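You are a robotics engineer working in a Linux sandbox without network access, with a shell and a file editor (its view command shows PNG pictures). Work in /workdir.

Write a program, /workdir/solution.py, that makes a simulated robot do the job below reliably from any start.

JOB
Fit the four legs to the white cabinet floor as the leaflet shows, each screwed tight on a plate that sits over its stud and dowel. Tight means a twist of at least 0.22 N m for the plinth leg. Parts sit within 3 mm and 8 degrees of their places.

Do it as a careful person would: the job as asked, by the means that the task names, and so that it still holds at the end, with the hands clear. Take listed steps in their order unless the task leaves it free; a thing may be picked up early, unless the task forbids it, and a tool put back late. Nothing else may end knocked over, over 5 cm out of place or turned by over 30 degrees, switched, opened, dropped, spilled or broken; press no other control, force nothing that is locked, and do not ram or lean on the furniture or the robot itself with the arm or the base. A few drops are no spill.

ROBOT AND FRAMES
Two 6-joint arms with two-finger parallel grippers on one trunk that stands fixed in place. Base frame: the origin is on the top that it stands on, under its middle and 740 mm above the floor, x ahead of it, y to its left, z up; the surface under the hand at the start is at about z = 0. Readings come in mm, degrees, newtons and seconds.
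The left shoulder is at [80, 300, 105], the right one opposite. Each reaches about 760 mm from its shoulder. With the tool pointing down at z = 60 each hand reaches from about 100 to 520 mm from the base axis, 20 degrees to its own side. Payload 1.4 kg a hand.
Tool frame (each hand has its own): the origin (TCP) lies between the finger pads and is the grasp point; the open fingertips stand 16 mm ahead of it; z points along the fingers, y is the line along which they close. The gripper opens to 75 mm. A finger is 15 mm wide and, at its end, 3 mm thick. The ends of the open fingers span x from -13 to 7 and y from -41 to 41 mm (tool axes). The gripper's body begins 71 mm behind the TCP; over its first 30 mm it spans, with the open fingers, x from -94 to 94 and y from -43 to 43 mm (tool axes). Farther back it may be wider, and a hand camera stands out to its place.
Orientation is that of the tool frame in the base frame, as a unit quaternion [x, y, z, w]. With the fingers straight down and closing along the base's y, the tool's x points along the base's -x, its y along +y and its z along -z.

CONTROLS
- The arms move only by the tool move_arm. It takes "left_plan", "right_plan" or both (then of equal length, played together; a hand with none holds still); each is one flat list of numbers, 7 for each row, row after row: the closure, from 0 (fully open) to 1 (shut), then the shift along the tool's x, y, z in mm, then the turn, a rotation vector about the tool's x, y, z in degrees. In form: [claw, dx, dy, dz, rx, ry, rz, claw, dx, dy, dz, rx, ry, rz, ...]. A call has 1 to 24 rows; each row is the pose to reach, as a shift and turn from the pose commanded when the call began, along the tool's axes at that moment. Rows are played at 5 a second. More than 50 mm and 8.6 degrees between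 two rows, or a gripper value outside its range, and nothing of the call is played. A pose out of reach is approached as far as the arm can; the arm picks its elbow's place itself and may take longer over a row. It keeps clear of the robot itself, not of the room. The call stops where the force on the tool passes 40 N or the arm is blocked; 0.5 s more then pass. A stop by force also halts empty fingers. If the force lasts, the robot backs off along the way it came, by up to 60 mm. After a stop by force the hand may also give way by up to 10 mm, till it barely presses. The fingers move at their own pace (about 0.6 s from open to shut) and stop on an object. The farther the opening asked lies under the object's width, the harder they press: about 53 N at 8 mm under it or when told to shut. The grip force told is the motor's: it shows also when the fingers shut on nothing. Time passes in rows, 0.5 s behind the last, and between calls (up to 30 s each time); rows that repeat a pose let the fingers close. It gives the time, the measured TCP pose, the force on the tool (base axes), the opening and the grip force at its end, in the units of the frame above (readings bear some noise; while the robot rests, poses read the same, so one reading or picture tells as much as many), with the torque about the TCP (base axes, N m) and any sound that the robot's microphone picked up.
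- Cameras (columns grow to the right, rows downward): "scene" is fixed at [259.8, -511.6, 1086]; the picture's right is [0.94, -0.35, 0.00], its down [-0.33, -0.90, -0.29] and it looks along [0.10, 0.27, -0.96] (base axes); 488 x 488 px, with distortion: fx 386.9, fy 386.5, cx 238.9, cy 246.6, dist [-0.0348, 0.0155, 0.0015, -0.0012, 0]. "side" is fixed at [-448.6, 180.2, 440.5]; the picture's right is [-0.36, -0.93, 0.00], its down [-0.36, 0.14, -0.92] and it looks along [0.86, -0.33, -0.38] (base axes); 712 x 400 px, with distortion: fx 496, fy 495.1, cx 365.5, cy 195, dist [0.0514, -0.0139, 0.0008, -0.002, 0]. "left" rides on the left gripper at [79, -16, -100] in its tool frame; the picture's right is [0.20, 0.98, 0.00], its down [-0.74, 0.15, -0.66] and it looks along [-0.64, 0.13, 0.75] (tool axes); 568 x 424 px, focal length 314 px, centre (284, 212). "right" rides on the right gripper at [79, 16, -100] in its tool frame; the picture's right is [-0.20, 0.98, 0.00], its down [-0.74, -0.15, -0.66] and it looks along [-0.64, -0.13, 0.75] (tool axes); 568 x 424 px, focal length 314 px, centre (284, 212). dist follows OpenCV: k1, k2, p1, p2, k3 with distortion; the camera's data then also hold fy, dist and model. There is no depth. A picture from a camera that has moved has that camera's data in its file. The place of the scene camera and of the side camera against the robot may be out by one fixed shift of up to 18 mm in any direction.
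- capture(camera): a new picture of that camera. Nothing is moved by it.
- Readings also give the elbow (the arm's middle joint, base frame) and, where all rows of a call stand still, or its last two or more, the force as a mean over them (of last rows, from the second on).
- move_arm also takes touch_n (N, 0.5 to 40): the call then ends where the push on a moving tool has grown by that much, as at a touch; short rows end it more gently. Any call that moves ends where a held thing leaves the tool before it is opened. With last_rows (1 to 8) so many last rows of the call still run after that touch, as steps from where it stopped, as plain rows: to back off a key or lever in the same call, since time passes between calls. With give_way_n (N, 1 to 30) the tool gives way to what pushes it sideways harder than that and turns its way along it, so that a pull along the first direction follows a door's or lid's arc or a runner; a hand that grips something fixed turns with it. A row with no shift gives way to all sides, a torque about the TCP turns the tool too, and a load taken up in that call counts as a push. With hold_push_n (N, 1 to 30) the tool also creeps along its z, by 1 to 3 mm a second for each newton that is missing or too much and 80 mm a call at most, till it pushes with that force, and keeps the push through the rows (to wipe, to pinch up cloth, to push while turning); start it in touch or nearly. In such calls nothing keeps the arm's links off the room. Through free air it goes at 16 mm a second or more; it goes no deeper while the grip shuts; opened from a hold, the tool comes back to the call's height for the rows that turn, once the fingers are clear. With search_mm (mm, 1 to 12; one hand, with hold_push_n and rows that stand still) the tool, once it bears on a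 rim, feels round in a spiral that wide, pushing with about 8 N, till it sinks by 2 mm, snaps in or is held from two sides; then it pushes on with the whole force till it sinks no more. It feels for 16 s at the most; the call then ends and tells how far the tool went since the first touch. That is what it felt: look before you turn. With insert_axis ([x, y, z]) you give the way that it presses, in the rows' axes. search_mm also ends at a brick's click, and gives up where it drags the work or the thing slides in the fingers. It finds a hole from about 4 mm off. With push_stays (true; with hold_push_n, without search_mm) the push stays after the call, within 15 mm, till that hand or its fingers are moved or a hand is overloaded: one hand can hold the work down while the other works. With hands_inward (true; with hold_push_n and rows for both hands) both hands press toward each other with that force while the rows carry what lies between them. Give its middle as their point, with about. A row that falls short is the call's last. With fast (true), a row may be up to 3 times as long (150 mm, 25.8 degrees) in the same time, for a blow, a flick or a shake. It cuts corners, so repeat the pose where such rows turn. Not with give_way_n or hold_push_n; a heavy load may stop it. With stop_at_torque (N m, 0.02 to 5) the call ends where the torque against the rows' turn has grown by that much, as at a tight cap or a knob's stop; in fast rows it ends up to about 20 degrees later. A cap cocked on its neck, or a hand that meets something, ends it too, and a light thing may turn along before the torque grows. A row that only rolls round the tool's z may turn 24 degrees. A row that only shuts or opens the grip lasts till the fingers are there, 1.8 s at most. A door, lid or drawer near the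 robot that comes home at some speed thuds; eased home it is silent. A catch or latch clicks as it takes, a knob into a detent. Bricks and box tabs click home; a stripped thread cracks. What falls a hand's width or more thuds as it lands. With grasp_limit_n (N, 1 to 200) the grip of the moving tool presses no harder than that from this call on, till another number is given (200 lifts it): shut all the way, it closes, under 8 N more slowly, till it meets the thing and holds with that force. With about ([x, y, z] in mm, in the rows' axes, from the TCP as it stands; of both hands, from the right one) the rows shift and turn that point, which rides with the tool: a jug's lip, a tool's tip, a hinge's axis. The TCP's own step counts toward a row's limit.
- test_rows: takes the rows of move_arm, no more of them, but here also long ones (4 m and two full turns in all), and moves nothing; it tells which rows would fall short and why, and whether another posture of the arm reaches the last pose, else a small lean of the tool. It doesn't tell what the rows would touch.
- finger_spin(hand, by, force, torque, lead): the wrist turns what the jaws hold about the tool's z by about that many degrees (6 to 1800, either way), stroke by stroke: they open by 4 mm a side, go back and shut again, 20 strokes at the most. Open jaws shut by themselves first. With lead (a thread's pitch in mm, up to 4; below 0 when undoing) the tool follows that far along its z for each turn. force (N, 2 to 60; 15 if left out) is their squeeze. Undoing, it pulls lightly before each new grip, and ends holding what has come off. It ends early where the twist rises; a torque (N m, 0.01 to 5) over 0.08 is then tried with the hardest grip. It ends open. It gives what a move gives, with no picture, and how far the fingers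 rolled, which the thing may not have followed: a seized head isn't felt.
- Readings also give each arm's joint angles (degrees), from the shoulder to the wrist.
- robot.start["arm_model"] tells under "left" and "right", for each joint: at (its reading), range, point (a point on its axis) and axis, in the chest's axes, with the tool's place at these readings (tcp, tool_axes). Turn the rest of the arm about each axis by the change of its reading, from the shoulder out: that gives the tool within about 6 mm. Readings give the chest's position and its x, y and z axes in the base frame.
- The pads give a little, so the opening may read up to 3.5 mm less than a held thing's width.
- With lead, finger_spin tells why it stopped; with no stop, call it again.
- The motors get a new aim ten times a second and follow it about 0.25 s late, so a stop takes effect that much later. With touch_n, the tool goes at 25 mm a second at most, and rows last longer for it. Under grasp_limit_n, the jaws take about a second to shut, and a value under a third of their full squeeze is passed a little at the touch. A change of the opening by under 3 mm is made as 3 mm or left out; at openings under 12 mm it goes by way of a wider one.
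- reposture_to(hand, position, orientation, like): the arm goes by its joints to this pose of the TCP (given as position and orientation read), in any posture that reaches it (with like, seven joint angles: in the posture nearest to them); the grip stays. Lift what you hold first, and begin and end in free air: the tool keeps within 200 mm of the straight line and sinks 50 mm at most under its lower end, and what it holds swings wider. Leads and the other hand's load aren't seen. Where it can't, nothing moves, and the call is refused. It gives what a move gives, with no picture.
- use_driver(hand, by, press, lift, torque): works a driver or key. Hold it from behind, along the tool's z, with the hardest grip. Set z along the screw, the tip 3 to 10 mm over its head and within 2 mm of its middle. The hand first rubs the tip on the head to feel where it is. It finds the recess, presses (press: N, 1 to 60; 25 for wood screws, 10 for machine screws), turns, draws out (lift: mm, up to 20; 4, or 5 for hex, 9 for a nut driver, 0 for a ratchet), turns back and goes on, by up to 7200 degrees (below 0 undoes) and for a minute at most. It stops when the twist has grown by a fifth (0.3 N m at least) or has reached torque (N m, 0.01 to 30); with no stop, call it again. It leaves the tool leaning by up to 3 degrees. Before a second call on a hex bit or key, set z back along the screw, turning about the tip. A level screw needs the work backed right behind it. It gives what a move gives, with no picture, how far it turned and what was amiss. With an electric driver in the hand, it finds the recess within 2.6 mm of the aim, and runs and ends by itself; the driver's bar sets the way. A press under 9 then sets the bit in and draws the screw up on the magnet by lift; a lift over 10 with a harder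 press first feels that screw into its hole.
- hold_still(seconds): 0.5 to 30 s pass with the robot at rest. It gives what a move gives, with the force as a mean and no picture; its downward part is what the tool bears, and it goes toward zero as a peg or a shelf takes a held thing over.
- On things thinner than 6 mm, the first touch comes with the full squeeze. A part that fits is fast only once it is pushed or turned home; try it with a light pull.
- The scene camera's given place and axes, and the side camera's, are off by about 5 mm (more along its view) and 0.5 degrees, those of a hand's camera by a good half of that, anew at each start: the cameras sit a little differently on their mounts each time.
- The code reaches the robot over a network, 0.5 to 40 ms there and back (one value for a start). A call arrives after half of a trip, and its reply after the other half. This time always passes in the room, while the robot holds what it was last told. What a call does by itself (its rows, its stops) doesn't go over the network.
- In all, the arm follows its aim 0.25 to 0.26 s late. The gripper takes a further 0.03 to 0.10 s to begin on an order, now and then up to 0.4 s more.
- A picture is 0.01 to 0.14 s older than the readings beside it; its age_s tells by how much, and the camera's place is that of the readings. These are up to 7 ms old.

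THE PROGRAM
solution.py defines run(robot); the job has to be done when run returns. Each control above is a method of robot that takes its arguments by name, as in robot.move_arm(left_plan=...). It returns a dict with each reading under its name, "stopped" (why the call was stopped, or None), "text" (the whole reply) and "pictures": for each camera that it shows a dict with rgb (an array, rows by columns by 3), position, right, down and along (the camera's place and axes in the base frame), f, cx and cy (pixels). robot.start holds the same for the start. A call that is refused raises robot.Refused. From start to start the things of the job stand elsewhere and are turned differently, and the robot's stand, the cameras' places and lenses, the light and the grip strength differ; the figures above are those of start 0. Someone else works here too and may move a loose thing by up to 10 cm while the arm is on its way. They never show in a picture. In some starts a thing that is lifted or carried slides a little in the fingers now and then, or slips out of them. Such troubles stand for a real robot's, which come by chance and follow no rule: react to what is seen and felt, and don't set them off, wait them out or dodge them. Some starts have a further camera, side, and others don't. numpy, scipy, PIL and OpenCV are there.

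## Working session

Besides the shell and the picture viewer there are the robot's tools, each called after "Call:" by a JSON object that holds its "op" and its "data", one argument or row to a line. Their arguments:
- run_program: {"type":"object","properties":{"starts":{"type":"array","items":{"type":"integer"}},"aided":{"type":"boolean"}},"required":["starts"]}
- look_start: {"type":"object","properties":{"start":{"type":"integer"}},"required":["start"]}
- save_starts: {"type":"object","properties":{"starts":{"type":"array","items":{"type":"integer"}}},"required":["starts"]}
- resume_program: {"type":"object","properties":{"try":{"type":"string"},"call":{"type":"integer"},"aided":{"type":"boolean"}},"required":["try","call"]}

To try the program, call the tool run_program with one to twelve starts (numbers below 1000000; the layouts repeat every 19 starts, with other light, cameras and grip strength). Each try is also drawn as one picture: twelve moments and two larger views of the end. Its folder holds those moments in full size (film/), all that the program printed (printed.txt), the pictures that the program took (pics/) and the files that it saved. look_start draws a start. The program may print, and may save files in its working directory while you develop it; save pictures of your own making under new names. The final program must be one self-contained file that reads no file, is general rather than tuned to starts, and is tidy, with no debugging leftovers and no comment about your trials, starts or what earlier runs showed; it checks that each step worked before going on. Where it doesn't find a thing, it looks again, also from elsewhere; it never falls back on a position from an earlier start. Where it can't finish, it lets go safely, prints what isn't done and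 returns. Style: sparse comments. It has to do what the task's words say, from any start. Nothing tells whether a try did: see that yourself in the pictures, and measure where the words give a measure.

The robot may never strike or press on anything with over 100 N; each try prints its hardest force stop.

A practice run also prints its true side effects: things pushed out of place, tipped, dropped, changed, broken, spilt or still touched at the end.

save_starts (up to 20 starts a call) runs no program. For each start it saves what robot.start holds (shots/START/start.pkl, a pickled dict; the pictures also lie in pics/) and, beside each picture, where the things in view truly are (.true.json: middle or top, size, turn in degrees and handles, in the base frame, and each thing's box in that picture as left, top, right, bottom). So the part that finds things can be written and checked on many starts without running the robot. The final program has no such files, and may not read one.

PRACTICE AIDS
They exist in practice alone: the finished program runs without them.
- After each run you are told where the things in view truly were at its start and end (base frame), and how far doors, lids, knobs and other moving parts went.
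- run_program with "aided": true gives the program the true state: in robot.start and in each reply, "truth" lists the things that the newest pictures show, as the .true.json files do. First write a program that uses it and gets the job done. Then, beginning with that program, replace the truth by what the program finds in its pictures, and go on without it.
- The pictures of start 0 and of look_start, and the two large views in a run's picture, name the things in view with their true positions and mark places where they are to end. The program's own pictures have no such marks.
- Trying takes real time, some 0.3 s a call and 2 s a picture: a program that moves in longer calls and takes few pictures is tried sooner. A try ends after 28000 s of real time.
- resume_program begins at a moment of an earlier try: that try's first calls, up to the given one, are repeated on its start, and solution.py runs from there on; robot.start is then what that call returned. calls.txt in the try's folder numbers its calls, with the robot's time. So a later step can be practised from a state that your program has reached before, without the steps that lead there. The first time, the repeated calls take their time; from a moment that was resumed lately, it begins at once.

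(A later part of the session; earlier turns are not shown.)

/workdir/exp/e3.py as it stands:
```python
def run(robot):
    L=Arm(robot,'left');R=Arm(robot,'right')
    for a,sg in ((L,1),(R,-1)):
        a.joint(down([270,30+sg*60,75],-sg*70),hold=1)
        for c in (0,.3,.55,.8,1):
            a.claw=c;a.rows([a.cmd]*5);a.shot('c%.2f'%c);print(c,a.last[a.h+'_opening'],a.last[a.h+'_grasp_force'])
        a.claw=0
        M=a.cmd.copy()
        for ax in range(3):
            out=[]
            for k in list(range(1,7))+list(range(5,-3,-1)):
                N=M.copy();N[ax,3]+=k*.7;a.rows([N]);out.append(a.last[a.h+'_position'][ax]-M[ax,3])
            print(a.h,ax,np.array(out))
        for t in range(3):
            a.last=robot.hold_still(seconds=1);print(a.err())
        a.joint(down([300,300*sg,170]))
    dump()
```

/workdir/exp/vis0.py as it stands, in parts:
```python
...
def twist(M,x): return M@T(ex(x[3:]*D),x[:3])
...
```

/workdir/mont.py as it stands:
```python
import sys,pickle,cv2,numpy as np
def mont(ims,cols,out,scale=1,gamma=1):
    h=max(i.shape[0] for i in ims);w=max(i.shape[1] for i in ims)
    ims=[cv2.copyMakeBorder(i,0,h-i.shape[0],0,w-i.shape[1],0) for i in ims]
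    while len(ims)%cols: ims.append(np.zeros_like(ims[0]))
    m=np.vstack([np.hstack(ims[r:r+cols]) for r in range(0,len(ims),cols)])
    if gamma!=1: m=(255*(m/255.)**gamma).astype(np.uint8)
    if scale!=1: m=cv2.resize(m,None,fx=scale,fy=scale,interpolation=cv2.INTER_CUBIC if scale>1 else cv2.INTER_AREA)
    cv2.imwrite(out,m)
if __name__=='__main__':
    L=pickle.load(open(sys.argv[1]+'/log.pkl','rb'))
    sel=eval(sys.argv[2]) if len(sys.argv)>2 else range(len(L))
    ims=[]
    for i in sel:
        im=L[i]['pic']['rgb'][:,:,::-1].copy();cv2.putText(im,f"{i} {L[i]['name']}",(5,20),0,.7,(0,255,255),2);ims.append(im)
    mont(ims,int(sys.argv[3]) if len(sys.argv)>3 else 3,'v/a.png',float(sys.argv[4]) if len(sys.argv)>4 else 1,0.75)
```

```bash
cd /workdir; cat > src/a_base.py <<'E'
"""Fit four plates and four plinth legs to the cabinet floor. Lengths in mm, angles in radians."""
import math
from dataclasses import dataclass, field

import cv2
import numpy as np
from scipy.spatial.transform import Rotation

DEG = math.pi / 180
UP = np.array([0.0, 0.0, 1.0])


class Failed(Exception):
    """A step did not work."""


# ---------------------------------------------------------------- geometry

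def spin(axis, angle):
    """Rotation matrices about a coordinate axis."""
    angle = np.asarray(angle, float)
    i, j = (axis + 1) % 3, (axis + 2) % 3
    R = np.zeros(angle.shape + (3, 3))
    R[..., axis, axis] = 1
    R[..., i, i] = R[..., j, j] = np.cos(angle)
    R[..., j, i] = np.sin(angle)
    R[..., i, j] = -np.sin(angle)
    return R


def frame(R=np.eye(3), p=(0, 0, 0)):
    R, p = np.asarray(R, float), np.asarray(p, float)
    M = np.zeros(np.broadcast_shapes(R.shape[:-2], p.shape[:-1]) + (4, 4))
    M[..., :3, :3], M[..., :3, 3], M[..., 3, 3] = R, p, 1
    return M


def shift(*p):
    return frame(p=p)


def inv(M):
    return np.linalg.inv(M)


def apply(M, P):
    return np.asarray(P, float) @ np.swapaxes(M[..., :3, :3], -1, -2) + M[..., None, :3, 3]


def point(M, p):
    return M[..., :3, :3] @ np.asarray(p, float) + M[..., :3, 3]


def rotvec(R):
    return Rotation.from_matrix(R).as_rotvec()


def rotation(v):
    return Rotation.from_rotvec(v).as_matrix()


def moved(M, twist):
    """M shifted by twist[:3] and turned about its own origin by twist[3:], both in the outer axes."""
    return frame(rotation(twist[..., 3:]) @ M[..., :3, :3], M[..., :3, 3] + twist[..., :3])


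def between(A, B):
    """The twist that takes A to B."""
    turn = rotvec(B[..., :3, :3] @ np.swapaxes(A[..., :3, :3], -1, -2))
    return np.concatenate([B[..., :3, 3] - A[..., :3, 3], turn], -1)


def spread(mm, degrees):
    return np.r_[np.broadcast_to(mm, 3), np.broadcast_to(degrees, 3) * DEG]


def norm(v):
    return np.linalg.norm(v, axis=-1)


def heading(v):
    return np.arctan2(v[..., 1], v[..., 0])


def grid(*axes):
    return np.stack(np.meshgrid(*axes, indexing="ij"), -1).reshape(-1, len(axes)).astype(float)


def ring(radius, z, x=0, y=0, n=36):
    a = np.arange(n) * 2 * math.pi / n
    return np.c_[x + radius * np.cos(a), y + radius * np.sin(a), np.full(n, float(z))]


def turned(profile, x=0, y=0, n=36):
    return np.vstack([ring(r, z, x, y, n) for r, z in profile])


# ---------------------------------------------------------------- the parts

@dataclass
class Shape:
    """Convex solids, whose outline is darker than what lies around it, and rims (points, way to the brighter side)."""
    solids: list
    rims: object = None
    channel: int = 0
    trust: tuple = ()


def plate_rims(eye):
    hole, way = ring(5.35, 18, n=24), ring(1, 0, n=24)
    facing = way[:, :2] @ (eye[:2] - [TAIL, 0]) / max(norm(eye[:2] - [TAIL, 0]), 1)
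    small = ring(4.55, 0, TAIL, n=24) + np.outer(facing > 0, [0, 0, 4])
    at_boss = small + (eye - small) * ((PLATE_HEIGHT - small[:, 2]) / (eye[2] - small[:, 2]))[:, None]
    seen = (np.abs(facing) > 0.55) & (norm(at_boss[:, :2]) > 21)
    return np.r_[hole, small[seen]], np.r_[way, -way[seen]]


def rectangle_rim(half_x, half_y, step):
    points, ways = [], []
    for s in (1, -1):
        for x in np.arange(step / 2 - half_x, half_x, step):
            points.append((x, s * half_y, 0)), ways.append((0, -s, 0))
        for y in np.arange(step / 2 - half_y, half_y, step):
            points.append((s * half_x, y, 0)), ways.append((-s, 0, 0))
    return np.array(points, float), np.array(ways, float)


def board_rims(eye):
    points, ways = rectangle_rim(110, 165, 5)
    way_to_eye = (eye - points) / norm(eye - points)[:, None]
    at_cleat = points + way_to_eye * (8 / np.maximum(way_to_eye[:, 2:], 0.2))
    clear = (np.abs(points[:, 0]) > 42) & (np.abs(at_cleat[:, 0]) > 40) | (np.abs(points[:, 1]) < 160)
    return points[clear], ways[clear]


BOARD_TOP, STUD_HEIGHT, PLATE_HEIGHT, TAIL = 18.0, 30.0, 18.0, 34.0
LEG_LENGTH, FOOT_AT = 85.0, 77.0
BOSS_WIDTH, FOOT_WIDTH, TUBE_WIDTH = 38.0, 48.0, 30.0
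# The board's x points to the leaflet. A seat is the pose of a fitted plate, its tail over the dowel.
SEATS = [frame(spin(2, b * math.pi / 2), (72 * a, 112 * b, 0)) for a in (1, -1) for b in (1, -1)]
STUDS = [apply(S, turned([(4.95, 0), (4.95, 28.3), (3.3, STUD_HEIGHT)], n=16)) for S in SEATS]
DOWELS = [apply(S, turned([(3.9, 0), (3.9, 8.6), (2.9, 9.7)], TAIL, n=16)) for S in SEATS]
PLATE = Shape([np.r_[turned([(25.95, 0), (25.95, 3.8)]), turned([(11.05, 0), (11.05, 3.8)], TAIL)],
               turned([(19, 4), (19, 17.7)])], plate_rims)
LEG = Shape([turned([(13.7, 0), (14.6, 1), (14.6, 46)]), turned([(15.2, 46), (15.2, 62), (14.6, 66)]),
             turned([(14.6, 66), (23.3, 71), (23.3, 83), (21.8, LEG_LENGTH)])], trust=(1, 0.4, 1))
LEAFLET_SIZE, LEAFLET_LEAN = (420.0, 305.0), 30 * DEG


def board_shape(bare=range(4)):
    solids = [DOWELS[i] for i in bare] + [STUDS[i] for i in bare]
    return Shape(solids, board_rims, 2, (1,) * len(bare) + (0.3,) * len(bare))


def plate_flat(xy, yaw, z=0.0):
    return frame(spin(2, yaw), (xy[0], xy[1], z))


def leg_lying(xy, yaw, z=0.0):
    """The leg's origin is at its threaded end and its z runs to the foot; xy is under its middle."""
    R = spin(2, yaw) @ spin(1, 82.5 * DEG)
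    return frame(R, np.array([xy[0], xy[1], z + 20.3]) - R[:, 2] * LEG_LENGTH / 2)


# ---------------------------------------------------------------- the arm's geometry

SHOULDER = {"left": np.array([60.0, 300, 105]), "right": np.array([60.0, -300, 105])}
UPPER_ARM, FOREARM, FOREARM_BEND, WRIST_LINK = 264.03, math.hypot(60, 245), math.atan2(60, 245), 74.0
WRIST_TO_TCP = np.array([44, 0, 166.3])
LOWER = np.array([-148, -88, 2, -88, -88, -118]) * DEG
UPPER = np.array([148, 118, 175, 88, 88, 118]) * DEG


def camera_mount(side):
    s = 1 if side == "left" else -1
    R = np.array([[0.2023 * s, -0.7386, -0.6431], [0.9793, 0.1525 * s, 0.133 * s], [0, -0.6567, 0.7541]])
    return frame(rotation(rotvec(R)), (78.68, -16.33 * s, -100.15))


def link_pitches(q):
    return q[..., 1], q[..., 1] + q[..., 2] - FOREARM_BEND, q[..., 1] + q[..., 2] + q[..., 3]


def skeleton(base, q):
    """Shoulder, elbow, the two wrist joints, and the tool's pose."""
    out = spin(2, q[..., 0])[..., 0]
    joints = [base + 20 * out]
    for length, pitch in zip((UPPER_ARM, FOREARM, WRIST_LINK), link_pitches(q)):
        joints.append(joints[-1] + length * (np.sin(pitch)[..., None] * out + np.cos(pitch)[..., None] * UP))
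    R = spin(2, q[..., 0]) @ spin(1, pitch) @ spin(0, q[..., 4]) @ spin(2, q[..., 5])
    return joints, frame(R, joints[-1] + R @ WRIST_TO_TCP)


def forward(base, q):
    return skeleton(base, q)[1]


def inverse(base, M):
    """Joint angles for tool poses; the elbow's angle is negative where the pose is too far away."""
    wrist = point(M, -WRIST_TO_TCP) - base
    turn = heading(wrist)
    Q = spin(2, -turn) @ M[..., :3, :3]
    pitch = np.arctan2(Q[..., 0, 2], Q[..., 2, 2]) % (2 * math.pi)
    side = -np.arcsin(np.clip(Q[..., 1, 2], -1, 1))
    X = spin(0, -side) @ spin(1, -pitch) @ Q
    r = norm(wrist[..., :2]) - 20 - WRIST_LINK * np.sin(pitch)
    z = wrist[..., 2] - WRIST_LINK * np.cos(pitch)
    k = (r * r + z * z - UPPER_ARM ** 2 - FOREARM ** 2) / (2 * UPPER_ARM * FOREARM)
    bend = np.arccos(np.clip(k, -1, 1))
    lean = np.arctan2(r, z) - np.arctan2(FOREARM * np.sin(bend), UPPER_ARM + FOREARM * np.cos(bend))
    elbow = bend + FOREARM_BEND
    return np.stack([turn, lean, np.where(k > 1, -k, elbow), pitch - lean - elbow, side, heading(X[..., 0])], -1)


def gravity_torques(q):
    a, b, c = (np.sin(p) for p in link_pitches(q))
    return np.stack([0 * a, 7.9 * a + 4.7 * b + 1.46 * c, 4.7 * b + 1.46 * c, 1.46 * c, 0 * a, 0 * a], -1)


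def finger_solids(opening):
    """Three sections of each finger, tip first, in the tool's frame."""
    levels = [[(6.2, 0, 14.9), (6.2, 2.6, 14.9), (-5.4, 0, 14.9), (-5.4, 2.6, 14.9)],
              [(6.2, 0, -12.2), (6.2, 7.5, -12.2), (-27.6, 0, -12.2)],
              [(6.2, 0, -52), (6.2, 24.1, -52), (-54.9, 0, -52)],
              [(8, 0, -70), (8, 26, -70), (8, 26, -52), (-94, 0, -70), (-94, 26, -70)]]
    return [(np.array(levels[k] + levels[k + 1]) + (0, opening / 2, 0)) * (1, s, 1) for k in range(3) for s in (1, -1)]
E
cat > src/b_vision.py <<'E'


# ---------------------------------------------------------------- pictures

def sample(image, uv, outside=0):
    uv = np.asarray(uv, np.float32)
    flat = uv.reshape(-1, uv.shape[-2], 2)
    return cv2.remap(image, flat, None, cv2.INTER_LINEAR, borderValue=outside).reshape(uv.shape[:-1])


def hull(uv):
    """Indices of the convex outline's corners, and its edges' outward normals."""
    index = cv2.convexHull(uv.astype(np.float32), returnPoints=False)[:, 0]
    edge = np.roll(uv[index], -1, 0) - uv[index]
    normal = np.c_[edge[:, 1], -edge[:, 0]] / np.maximum(norm(edge), 1e-9)[:, None]
    return index, normal * np.sign(np.sum(normal * (uv[index] - uv[index].mean(0))))


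def fill(mask, uv, value=1):
    corners = cv2.convexHull(np.clip(uv, -4000, 4000).astype(np.float32))
    cv2.fillConvexPoly(mask, np.round(corners * 16).astype(np.int32), value, shift=4)


def grown(mask, pixels):
    return cv2.dilate(mask, cv2.getStructuringElement(cv2.MORPH_ELLIPSE, (2 * pixels + 1, 2 * pixels + 1)))


@dataclass
class Fit:
    pose: np.ndarray
    match: float            # share of the visible outline that lies on an edge
    seen: float             # share of the outline that is visible
    information: np.ndarray


class View:
    """A picture, where it was taken from, and which of its pixels are covered."""

    def __init__(self, picture, pose=None):
        self.rgb = picture["rgb"].astype(np.float32)
        self.focal = np.array([picture["f"], picture.get("fy", picture["f"])])
        self.centre = np.array([picture["cx"], picture["cy"]])
        self.dist = picture.get("dist")
        axes = np.array([picture["right"], picture["down"], picture["along"]], float).T
        self.pose = frame(rotation(rotvec(axes)), picture["position"]) if pose is None else pose
        self.covered = np.zeros(self.rgb.shape[:2], np.uint8)
        self.level = float(np.percentile(self.rgb[..., 0], 75))

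    def local(self, P):
        return (P - self.pose[:3, 3]) @ self.pose[:3, :3]

    def project(self, P):
        X = self.local(P)
        xy = X[..., :2] / np.maximum(X[..., 2:], 5)
        if self.dist is not None:
            k1, k2, p1, p2 = self.dist[:4]
            x, y = xy[..., 0], xy[..., 1]
            r = np.minimum(x * x + y * y, 1.5)
            bend = np.stack([2 * p1 * x * y + p2 * (r + 2 * x * x), p1 * (r + 2 * y * y) + 2 * p2 * x * y], -1)
            xy = xy * (1 + k1 * r + k2 * r * r)[..., None] + bend
        return xy * self.focal + self.centre

    def cover(self, solids, pixels):
        mask = np.zeros_like(self.covered)
        for P in solids:
            P = P[self.local(P)[:, 2] > 5]
            if len(P) > 2:
                fill(mask, self.project(P))
        self.covered = self.covered | grown(mask, pixels)

    def visible(self, P):
        uv = self.project(P)
        inside = ((uv > 2) & (uv < np.array(self.covered.shape[::-1]) - 3)).all(-1)
        return inside & (self.local(P)[..., 2] > 20) & (sample(self.covered, uv) == 0)

    def whiteness(self):
        red, blue = cv2.blur(self.rgb[..., 0], (3, 3)), cv2.blur(self.rgb[..., 2], (3, 3))
        ratio = blue / (red + 5)
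        wood = np.percentile(ratio[red > 0.7 * self.level], 8)
        return np.clip((ratio - wood - 0.13) / 0.1, 0, 1) * np.clip((red / self.level - 0.55) / 0.2, 0, 1)

    def outline(self, shape, M):
        """Points on the shape's outline, the way from dark to bright across it in the picture, and their weights."""
        points, normals, weights, hulls = [np.zeros((0, 3))], [np.zeros((0, 2))], [np.zeros(0)], []
        for k, P in enumerate(shape.solids):
            P = apply(M, P)
            if self.local(P)[:, 2].min() > 20:
                uv = self.project(P)
                index, normal = hull(uv)
                hulls.append((k, P[index], uv[index], normal))
        for k, P, uv, normal in hulls:
            run = np.r_[0, np.cumsum(norm(np.roll(uv, -1, 0) - uv))]
            at = np.arange(0, run[-1], np.clip(run[-1] / 50, 1.2, 3))
            i = np.searchsorted(run, at, "right") - 1
            X = P[i] + (np.roll(P, -1, 0) - P)[i] * ((at - run[i]) / np.diff(run)[i])[:, None]
            beyond, free = self.project(X) + 1.5 * normal[i], np.ones(len(X), bool)
            for other, _, corners, sides in hulls:
                if other != k:
                    free &= (beyond @ sides.T - np.sum(corners * sides, 1)).max(1) > 0.8
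            points.append(X[free]), normals.append(normal[i][free])
            weights.append(np.full(free.sum(), shape.trust[k] if shape.trust else 1.0))
        if shape.rims:
            P, way = shape.rims(point(inv(M), self.pose[:3, 3]))
            uv = self.project(apply(M, P))
            along = self.project(apply(M, P + np.cross(way, UP))) - uv
            normal = np.c_[along[:, 1], -along[:, 0]] / np.maximum(norm(along), 1e-9)[:, None]
            normal *= np.sign(np.sum(normal * (self.project(apply(M, P + way)) - uv), 1))[:, None]
            points.append(apply(M, P)), normals.append(normal), weights.append(np.ones(len(P)))
        return np.vstack(points), np.vstack(normals), np.concatenate(weights)

    def edges(self, channel, uv, normal, reach):
        """How far along its normal the nearest good edge lies from each point, and whether there is one."""
        image = np.ascontiguousarray(self.rgb[..., channel])
        t = np.arange(-reach - 1.5, reach + 1.6, 0.5)
        line = uv[:, None] + t[:, None] * normal[:, None]
        along = np.c_[-normal[:, 1], normal[:, 0]][:, None]
        profile = sum(sample(image, line + k * along, np.nan) for k in (-1, 0, 1)) / 3
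        rise = np.nan_to_num(profile[:, 4:] - profile[:, :-4] + profile[:, 3:-1] - profile[:, 1:-3])
        rise[sample(self.covered, line[:, 2:-2]) > 0] = 0
        k = (rise * np.exp(-0.5 * (t[2:-2] / reach) ** 2))[:, 1:-1].argmax(1) + 1
        a, b, c = (rise[np.arange(len(k)), k + j] for j in (-1, 0, 1))
        offset = t[k + 2] + 0.25 * np.clip((a - c) / np.minimum(a - 2 * b + c, -1e-6), -2, 2)
        return offset, (b > 0.07 * self.level) & (b >= np.maximum(a, c) - 1)

    def slopes(self, P, normal, pivot):
        """Pixels that each outline point moves along its normal per unit of a twist about the pivot."""
        X = self.local(P)
        n = normal * self.focal / X[:, 2:]
        g = np.c_[n, -np.sum(n * X[:, :2], 1) / X[:, 2]] @ self.pose[:3, :3].T
        return np.c_[g, np.cross(P - pivot, g)]

    def fit(self, shape, M, sigma, reaches=(8, 4, 2, 2), pivot=(0, 0, 0), prior=None):
        """Pull the shape's outline onto the picture's edges, staying within about sigma of the prior."""
        to_pivot, stiffness = shift(*pivot), np.diag(1 / sigma ** 2)
        prior, now = (M if prior is None else prior) @ to_pivot, M @ to_pivot
        for reach in reaches:
            P, normal, weight = self.outline(shape, now @ inv(to_pivot))
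            seen = self.visible(P) if len(P) else np.zeros(0, bool)
            if seen.sum() < 12:
                return Fit(M, 0.0, 0.0, np.zeros((6, 6)))
            P, normal, weight = P[seen], normal[seen], weight[seen]
            offset, found = self.edges(shape.channel, self.project(P), normal, reach)
            J, pull, step = self.slopes(P, normal, now[:3, 3]), between(now, prior), np.zeros(6)
            for scale in (reach, reach / 2, reach / 4, reach / 4):
                w = weight * found / (1 + ((offset - J @ step) / scale) ** 2) ** 2
                information = J.T @ (J * w[:, None])
                step = np.linalg.solve(information + stiffness, J.T @ (w * offset) + stiffness @ pull)
            now = moved(now, step)
        match = np.average(found & (np.abs(offset - J @ step) < 1), weights=weight)
        return Fit(now @ inv(to_pivot), float(match), float(seen.mean()), information)

    def align(self, image, inner, outer, M, sigma, rng, about=None, rounds=7, tries=500):
        """Search round M for the pose at which the image is high at the inner points and low at the outer ones."""
        about = M if about is None else about
        P, n = apply(inv(about) @ M, np.r_[inner, outer]), len(inner)
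        mean, cov = np.zeros(6), np.eye(6)
        for _ in range(rounds):
            x = rng.multivariate_normal(mean, cov, tries)
            X = apply(moved(about, x * sigma), P)
            seen, value = self.visible(X), sample(image, self.project(X))
            seen = seen[:, :n] & seen[:, n:]
            score = np.sum((value[:, :n] - value[:, n:]) * seen, 1) / (seen.sum(1) + 0.05 * n)
            best = np.argsort(0.004 * np.sum(x * x, 1) - score)[:tries // 12]
            mean, cov = x[best].mean(0), np.cov(x[best].T) * 1.5 + 1e-6 * np.eye(6)
        return moved(about, mean * sigma) @ inv(about) @ M, float(score[best].mean())


class Plan:
    """A picture laid out on a level plane, on a grid of square cells."""

    def __init__(self, view, low, high, z, cell):
        self.view, self.low, self.z, self.cell = view, np.asarray(low, float), z, cell
        size = np.ceil((np.asarray(high) - low) / cell).astype(int)
        self.xy = grid(*map(np.arange, size[::-1]))[:, ::-1].reshape(size[1], size[0], 2) * cell + low
        P = np.dstack([self.xy, np.full(self.xy.shape[:2], float(z))])
        self.uv, self.seen = view.project(P), view.visible(P)

    def take(self, image):
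        step = np.median(norm(np.diff(self.uv, axis=1))[self.seen[:, 1:]]) if self.seen[:, 1:].any() else 1
        return sample(cv2.GaussianBlur(image, (0, 0), step / 2.5) if step > 1.5 else image, self.uv)

    def darkness(self):
        warm = self.take(2 * self.view.rgb[..., 0] - self.view.rgb[..., 2]) * self.seen
        smooth, size = cv2.GaussianBlur(warm, (0, 0), 5 / self.cell), np.ones((2 * int(40 / self.cell) + 1,) * 2)
        around = np.maximum(cv2.erode(cv2.dilate(smooth, size), size), 0.5 * self.view.level)
        return np.where(self.seen, np.clip((0.72 - warm / around) / 0.3, 0, 1), 0.4).astype(np.float32)

    def stencil(self, solids, xy, half):
        """Weights that sum up the solids' shadow on the plane, less a band round it."""
        eye, mask = self.view.pose[:3, 3], np.zeros((2 * half + 1,) * 2, np.uint8)
        for P in solids:
            on_plane = eye + (P - eye) * ((self.z - eye[2]) / np.minimum(P[:, 2:] - eye[2], -1))
            fill(mask, (on_plane[:, :2] - xy) / self.cell + half)
        inside = 1 - grown(1 - mask, 1) / 2 - (1 - mask) / 2
        band = grown(mask, 3) - mask
        return (inside / max(inside.sum(), 1) - band / max(band.sum(), 1)).astype(np.float32)


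@dataclass(eq=False)
class Part:
    kind: str
    pose: np.ndarray
    score: float = 1.0
    failures: int = 0
    avoid: list = field(default_factory=list)

    @property
    def shape(self):
        return PLATE if self.kind == "plate" else LEG

    @property
    def core(self):
        return (0, 0, 9) if self.kind == "plate" else (0, 0, LEG_LENGTH / 2)

    @property
    def middle(self):
        return point(self.pose, self.core)

    @property
    def upright(self):
        return self.pose[2, 2] > 0.9

    def solids(self):
        return [apply(self.pose, P) for P in self.shape.solids]

    def spine(self):
        return apply(self.pose, [(0, 0, 9), (20, 0, 4)] if self.kind == "plate" else grid([0], [0], [10, 30, 50, 72]))

    def distance(self, other):
        return norm(self.spine()[:, None, :2] - other.spine()[None, :, :2]).min()


def refine(view, part, close, reaches):
    """Fit a part that rests on something; a close view also tells its height and tilt."""
    if not close:
        sigma = spread((15, 15, 0.5), (0.5, 0.5, 20))
    elif part.upright:
        sigma = spread((10, 10, 3), (1.5, 1.5, 15))
    else:
        sigma = spread((10, 10, 6), (10, 10, 15))
    return view.fit(part.shape, part.pose, sigma, reaches, part.core)


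def find_parts(view, low, high, floor, close, cell=3.0, half=24, slack=9):
    """All plates and lying legs in a stretch of the bench; floor(xy) is the height that they rest on."""
    border = (half + slack) * cell
    plan = Plan(view, np.asarray(low) - border, np.asarray(high) + border, 14, cell)
    dark = plan.darkness()
    blob = cv2.GaussianBlur(dark, (0, 0), 9 / cell) - cv2.GaussianBlur(dark, (0, 0), 36 / cell)
    peaks = (blob > 0.22) & (blob >= cv2.dilate(blob, np.ones((11, 11)))) & plan.seen
    edge, found = half + slack, []
    for row, col in np.argwhere(peaks[edge:-edge, edge:-edge]) + edge:
        window, xy = dark[row - edge:row + edge + 1, col - edge:col + edge + 1], plan.xy[row, col]
        for kind, place in (("plate", plate_flat), ("leg", leg_lying)):
            tried = []
            for yaw in np.arange(24) * 15 * DEG:
                stencil = plan.stencil(Part(kind, place(xy, yaw, floor(xy))).solids(), xy, half)
                _, score, _, at = cv2.minMaxLoc(cv2.matchTemplate(window, stencil, cv2.TM_CCORR))
                tried.append((score, place(xy + (np.array(at) - slack) * cell, yaw, floor(xy))))
            for k, (score, pose) in enumerate(tried):
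                best_nearby = max(tried[(k + j) % 24][0] for j in range(-4, 5))
                if score >= max(best_nearby, max(t[0] for t in tried) - 0.08, 0.33):
                    fit = refine(view, Part(kind, pose), close, (10, 6, 3, 2, 2) if close else (3, 2, 1.5))
                    if fit.seen > 0.45 and fit.match > 0.45:
                        found.append(Part(kind, fit.pose, score * fit.match))
    parts = []
    for part in sorted(found, key=lambda p: -p.score):
        if all(part.distance(other) > 26 for other in parts):
            parts.append(part)
    return parts


def find_board(view, rng):
    """The white rectangle on the bench, its x pointing away from the robot."""
    white = view.whiteness()
    plan = Plan(view, (-150, -900), (900, 900), BOARD_TOP, 6)
    seen, level = plan.seen.astype(np.float32), plan.take(white) * plan.seen
    x, y = np.meshgrid(*[np.arange(-40, 41) * plan.cell] * 2)
    best = (0, None)
    for yaw in np.arange(-90, 90, 3) * DEG:
        c, s = math.cos(yaw), math.sin(yaw)
        out = np.maximum(np.abs(c * x + s * y) - 110, np.abs(c * y - s * x) - 165)
        means = []
        for mask in (out < -40, (out < 0) & (out > -25), (out > 4) & (out < 28)):
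            kernel = (mask / mask.sum()).astype(np.float32)
            means.append(cv2.filter2D(level, -1, kernel) / (cv2.filter2D(seen, -1, kernel) + 0.1))
        _, score, _, (col, row) = cv2.minMaxLoc(np.minimum(means[0], means[1]) - means[2])
        if score > best[0]:
            best = (score, frame(spin(2, yaw), np.r_[plan.xy[row, col], BOARD_TOP]))
    if best[0] < 0.5:
        return None
    fit = view.fit(board_shape(()), best[1], spread((20, 20, 0.01), (0.01, 0.01, 5)), (5, 3, 2, 1.5))
    return fit.pose if fit.match > 0.5 and fit.seen > 0.4 else None


def leaflet_face(M):
    """The pose of the printed face, for a leaflet whose lower edge has its middle at M."""
    return M @ frame(spin(1, LEAFLET_LEAN - math.pi / 2)) @ shift(LEAFLET_SIZE[1] / 2, 0, 0)


def find_leaflet(view, board, rng):
    white = cv2.GaussianBlur(view.whiteness(), (0, 0), 1.5)
    rim, way = rectangle_rim(LEAFLET_SIZE[1] / 2, LEAFLET_SIZE[0] / 2, 12)
    inner, outer = (apply(leaflet_face(np.eye(4)), rim + d * way) for d in (6, -9))
    tries = [view.align(white, inner, outer, board @ shift(x, y, -BOARD_TOP), spread((25, 30, 0), (0, 0, 7)), rng)
             for x in (170, 230) for y in (-60, 0, 60)]
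    return max(tries, key=lambda t: t[1])
E
cat > exp/t_scene.py <<'E'
import sys,pickle,json,time;sys.path.insert(0,'.')
exec(open('src/a_base.py').read()+open('src/b_vision.py').read())
from mont import mont
np.set_printoptions(precision=1,suppress=True,linewidth=170)
rng=np.random.default_rng(0)
def ball(c,r): return c+r*np.r_[turned([(.7,-.7),(1,0),(.7,.7)],n=8),[(0,0,1),(0,0,-1)]]
def robot_solids(s):
    out=[turned([(55,0),(55,120)]),turned([(25,120),(25,720)]),grid((-70,70),(-70,70),(680,780))]
    for h in SHOULDER:
        M=frame(Rotation.from_quat(s[h+'_orientation']).as_matrix(),s[h+'_position']);J,_=skeleton(SHOULDER[h],inverse(SHOULDER[h],M))
        out+=[grid((-38,38),(-102,102),(-105,-100))+SHOULDER[h],np.r_[ball(SHOULDER[h]-[0,0,80],45),ball(J[0],50)]]+[np.r_[ball(a,r),ball(b,r)] for a,b,r in zip(J,J[1:],(50,50,60))]
        out+=[apply(M,P) for P in finger_solids(75)+[grid((-94,8),(-45,45),(-70,-170)),np.r_[ball(np.array([87,0,-109]),30),ball(np.array([0,0,-125]),20)]]]
    return out
ims=[]
for i in eval(sys.argv[1]):
    s=pickle.load(open(f'shots/{i}/start.pkl','rb'));v=View(s['pictures']['scene']);v.cover(robot_solids(s),4)
    t=time.time();B=find_board(v,rng);t1=time.time()
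    if B is None: print(i,'no board');continue
    Lf,sc=find_leaflet(v,B,rng);t2=time.time()
    tr=json.load(open(f'shots/{i}/pics/000_scene.true.json'))['things']
    lf=[t for t in tr if t['name']=='leaflet'][0]
    face=apply(leaflet_face(Lf),grid((-152,152),(-210,210),[0]));v.cover([face],1)
    C=apply(B,grid((-400,330),(-620,620),[0]))
    P=find_parts(v,C.min(0)[:2],C.max(0)[:2],lambda xy:0,False);t3=time.time()
    P=[p for p in P if -400<point(inv(B),p.middle)[0]<400 and abs(point(inv(B),p.middle)[1])<680]
    msg=''
    for p in P:
        c=p.middle if p.kind=='leg' else point(p.pose,(9.5,0,9));t=min(tr,key=lambda t:norm(np.array(t['centre'][:2])-c[:2]))
        yaw=heading(p.pose[:3,0])/DEG if p.kind=='plate' else heading(p.pose[:3,2])/DEG+90;dy=(yaw-t['yaw']+180)%360-180
        bad=norm(np.array(t['centre'][:2])-c[:2])>40 or abs(dy)>15 or (t['name']=='leg plate')!=(p.kind=='plate')
        msg+=f" {p.kind[0]}{p.score:.2f}"+(f"!({c[:2]},{dy:.0f})" if bad else '')
    print(i,B[:2,3],'%.1f'%(heading(B[:3,0])/DEG),'lf %.2f'%sc,point(inv(Lf),lf['centre'])[:2],'%.0f'%(heading(Lf[:3,0])/DEG-90-lf['yaw']),len(P),msg,np.diff([t,t1,t2,t3]) if 0 else '')
    im=s['pictures']['scene']['rgb'][:,:,::-1].copy();im[v.covered>0]//=2;im=cv2.resize(im,None,fx=2,fy=2)
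    for sh,M in [(board_shape(),B)]+[(p.shape,p.pose) for p in P]:
        for u in v.project(v.outline(sh,M)[0]): cv2.circle(im,tuple((u*2+.5).astype(int)),1,(0,0,255),-1)
    ims.append(im)
mont(ims[:6],3,'v/a.png',.65,.8)
E
time python3 exp/t_scene.py "range(39)"
```

```text
Traceback (most recent call last):
  File "/workdir/exp/t_scene.py", line 24, in <module>
    P=find_parts(v,C.min(0)[:2],C.max(0)[:2],lambda xy:0,False);t3=time.time()
  File "<string>", line 489, in find_parts
  File "<string>", line 467, in refine
  File "<string>", line 363, in fit
  File "<string>", line 321, in outline
IndexError: index 40 is out of bounds for axis 0 with size 40

real	0m2.198s
user	0m2.010s
sys	0m0.348s
```

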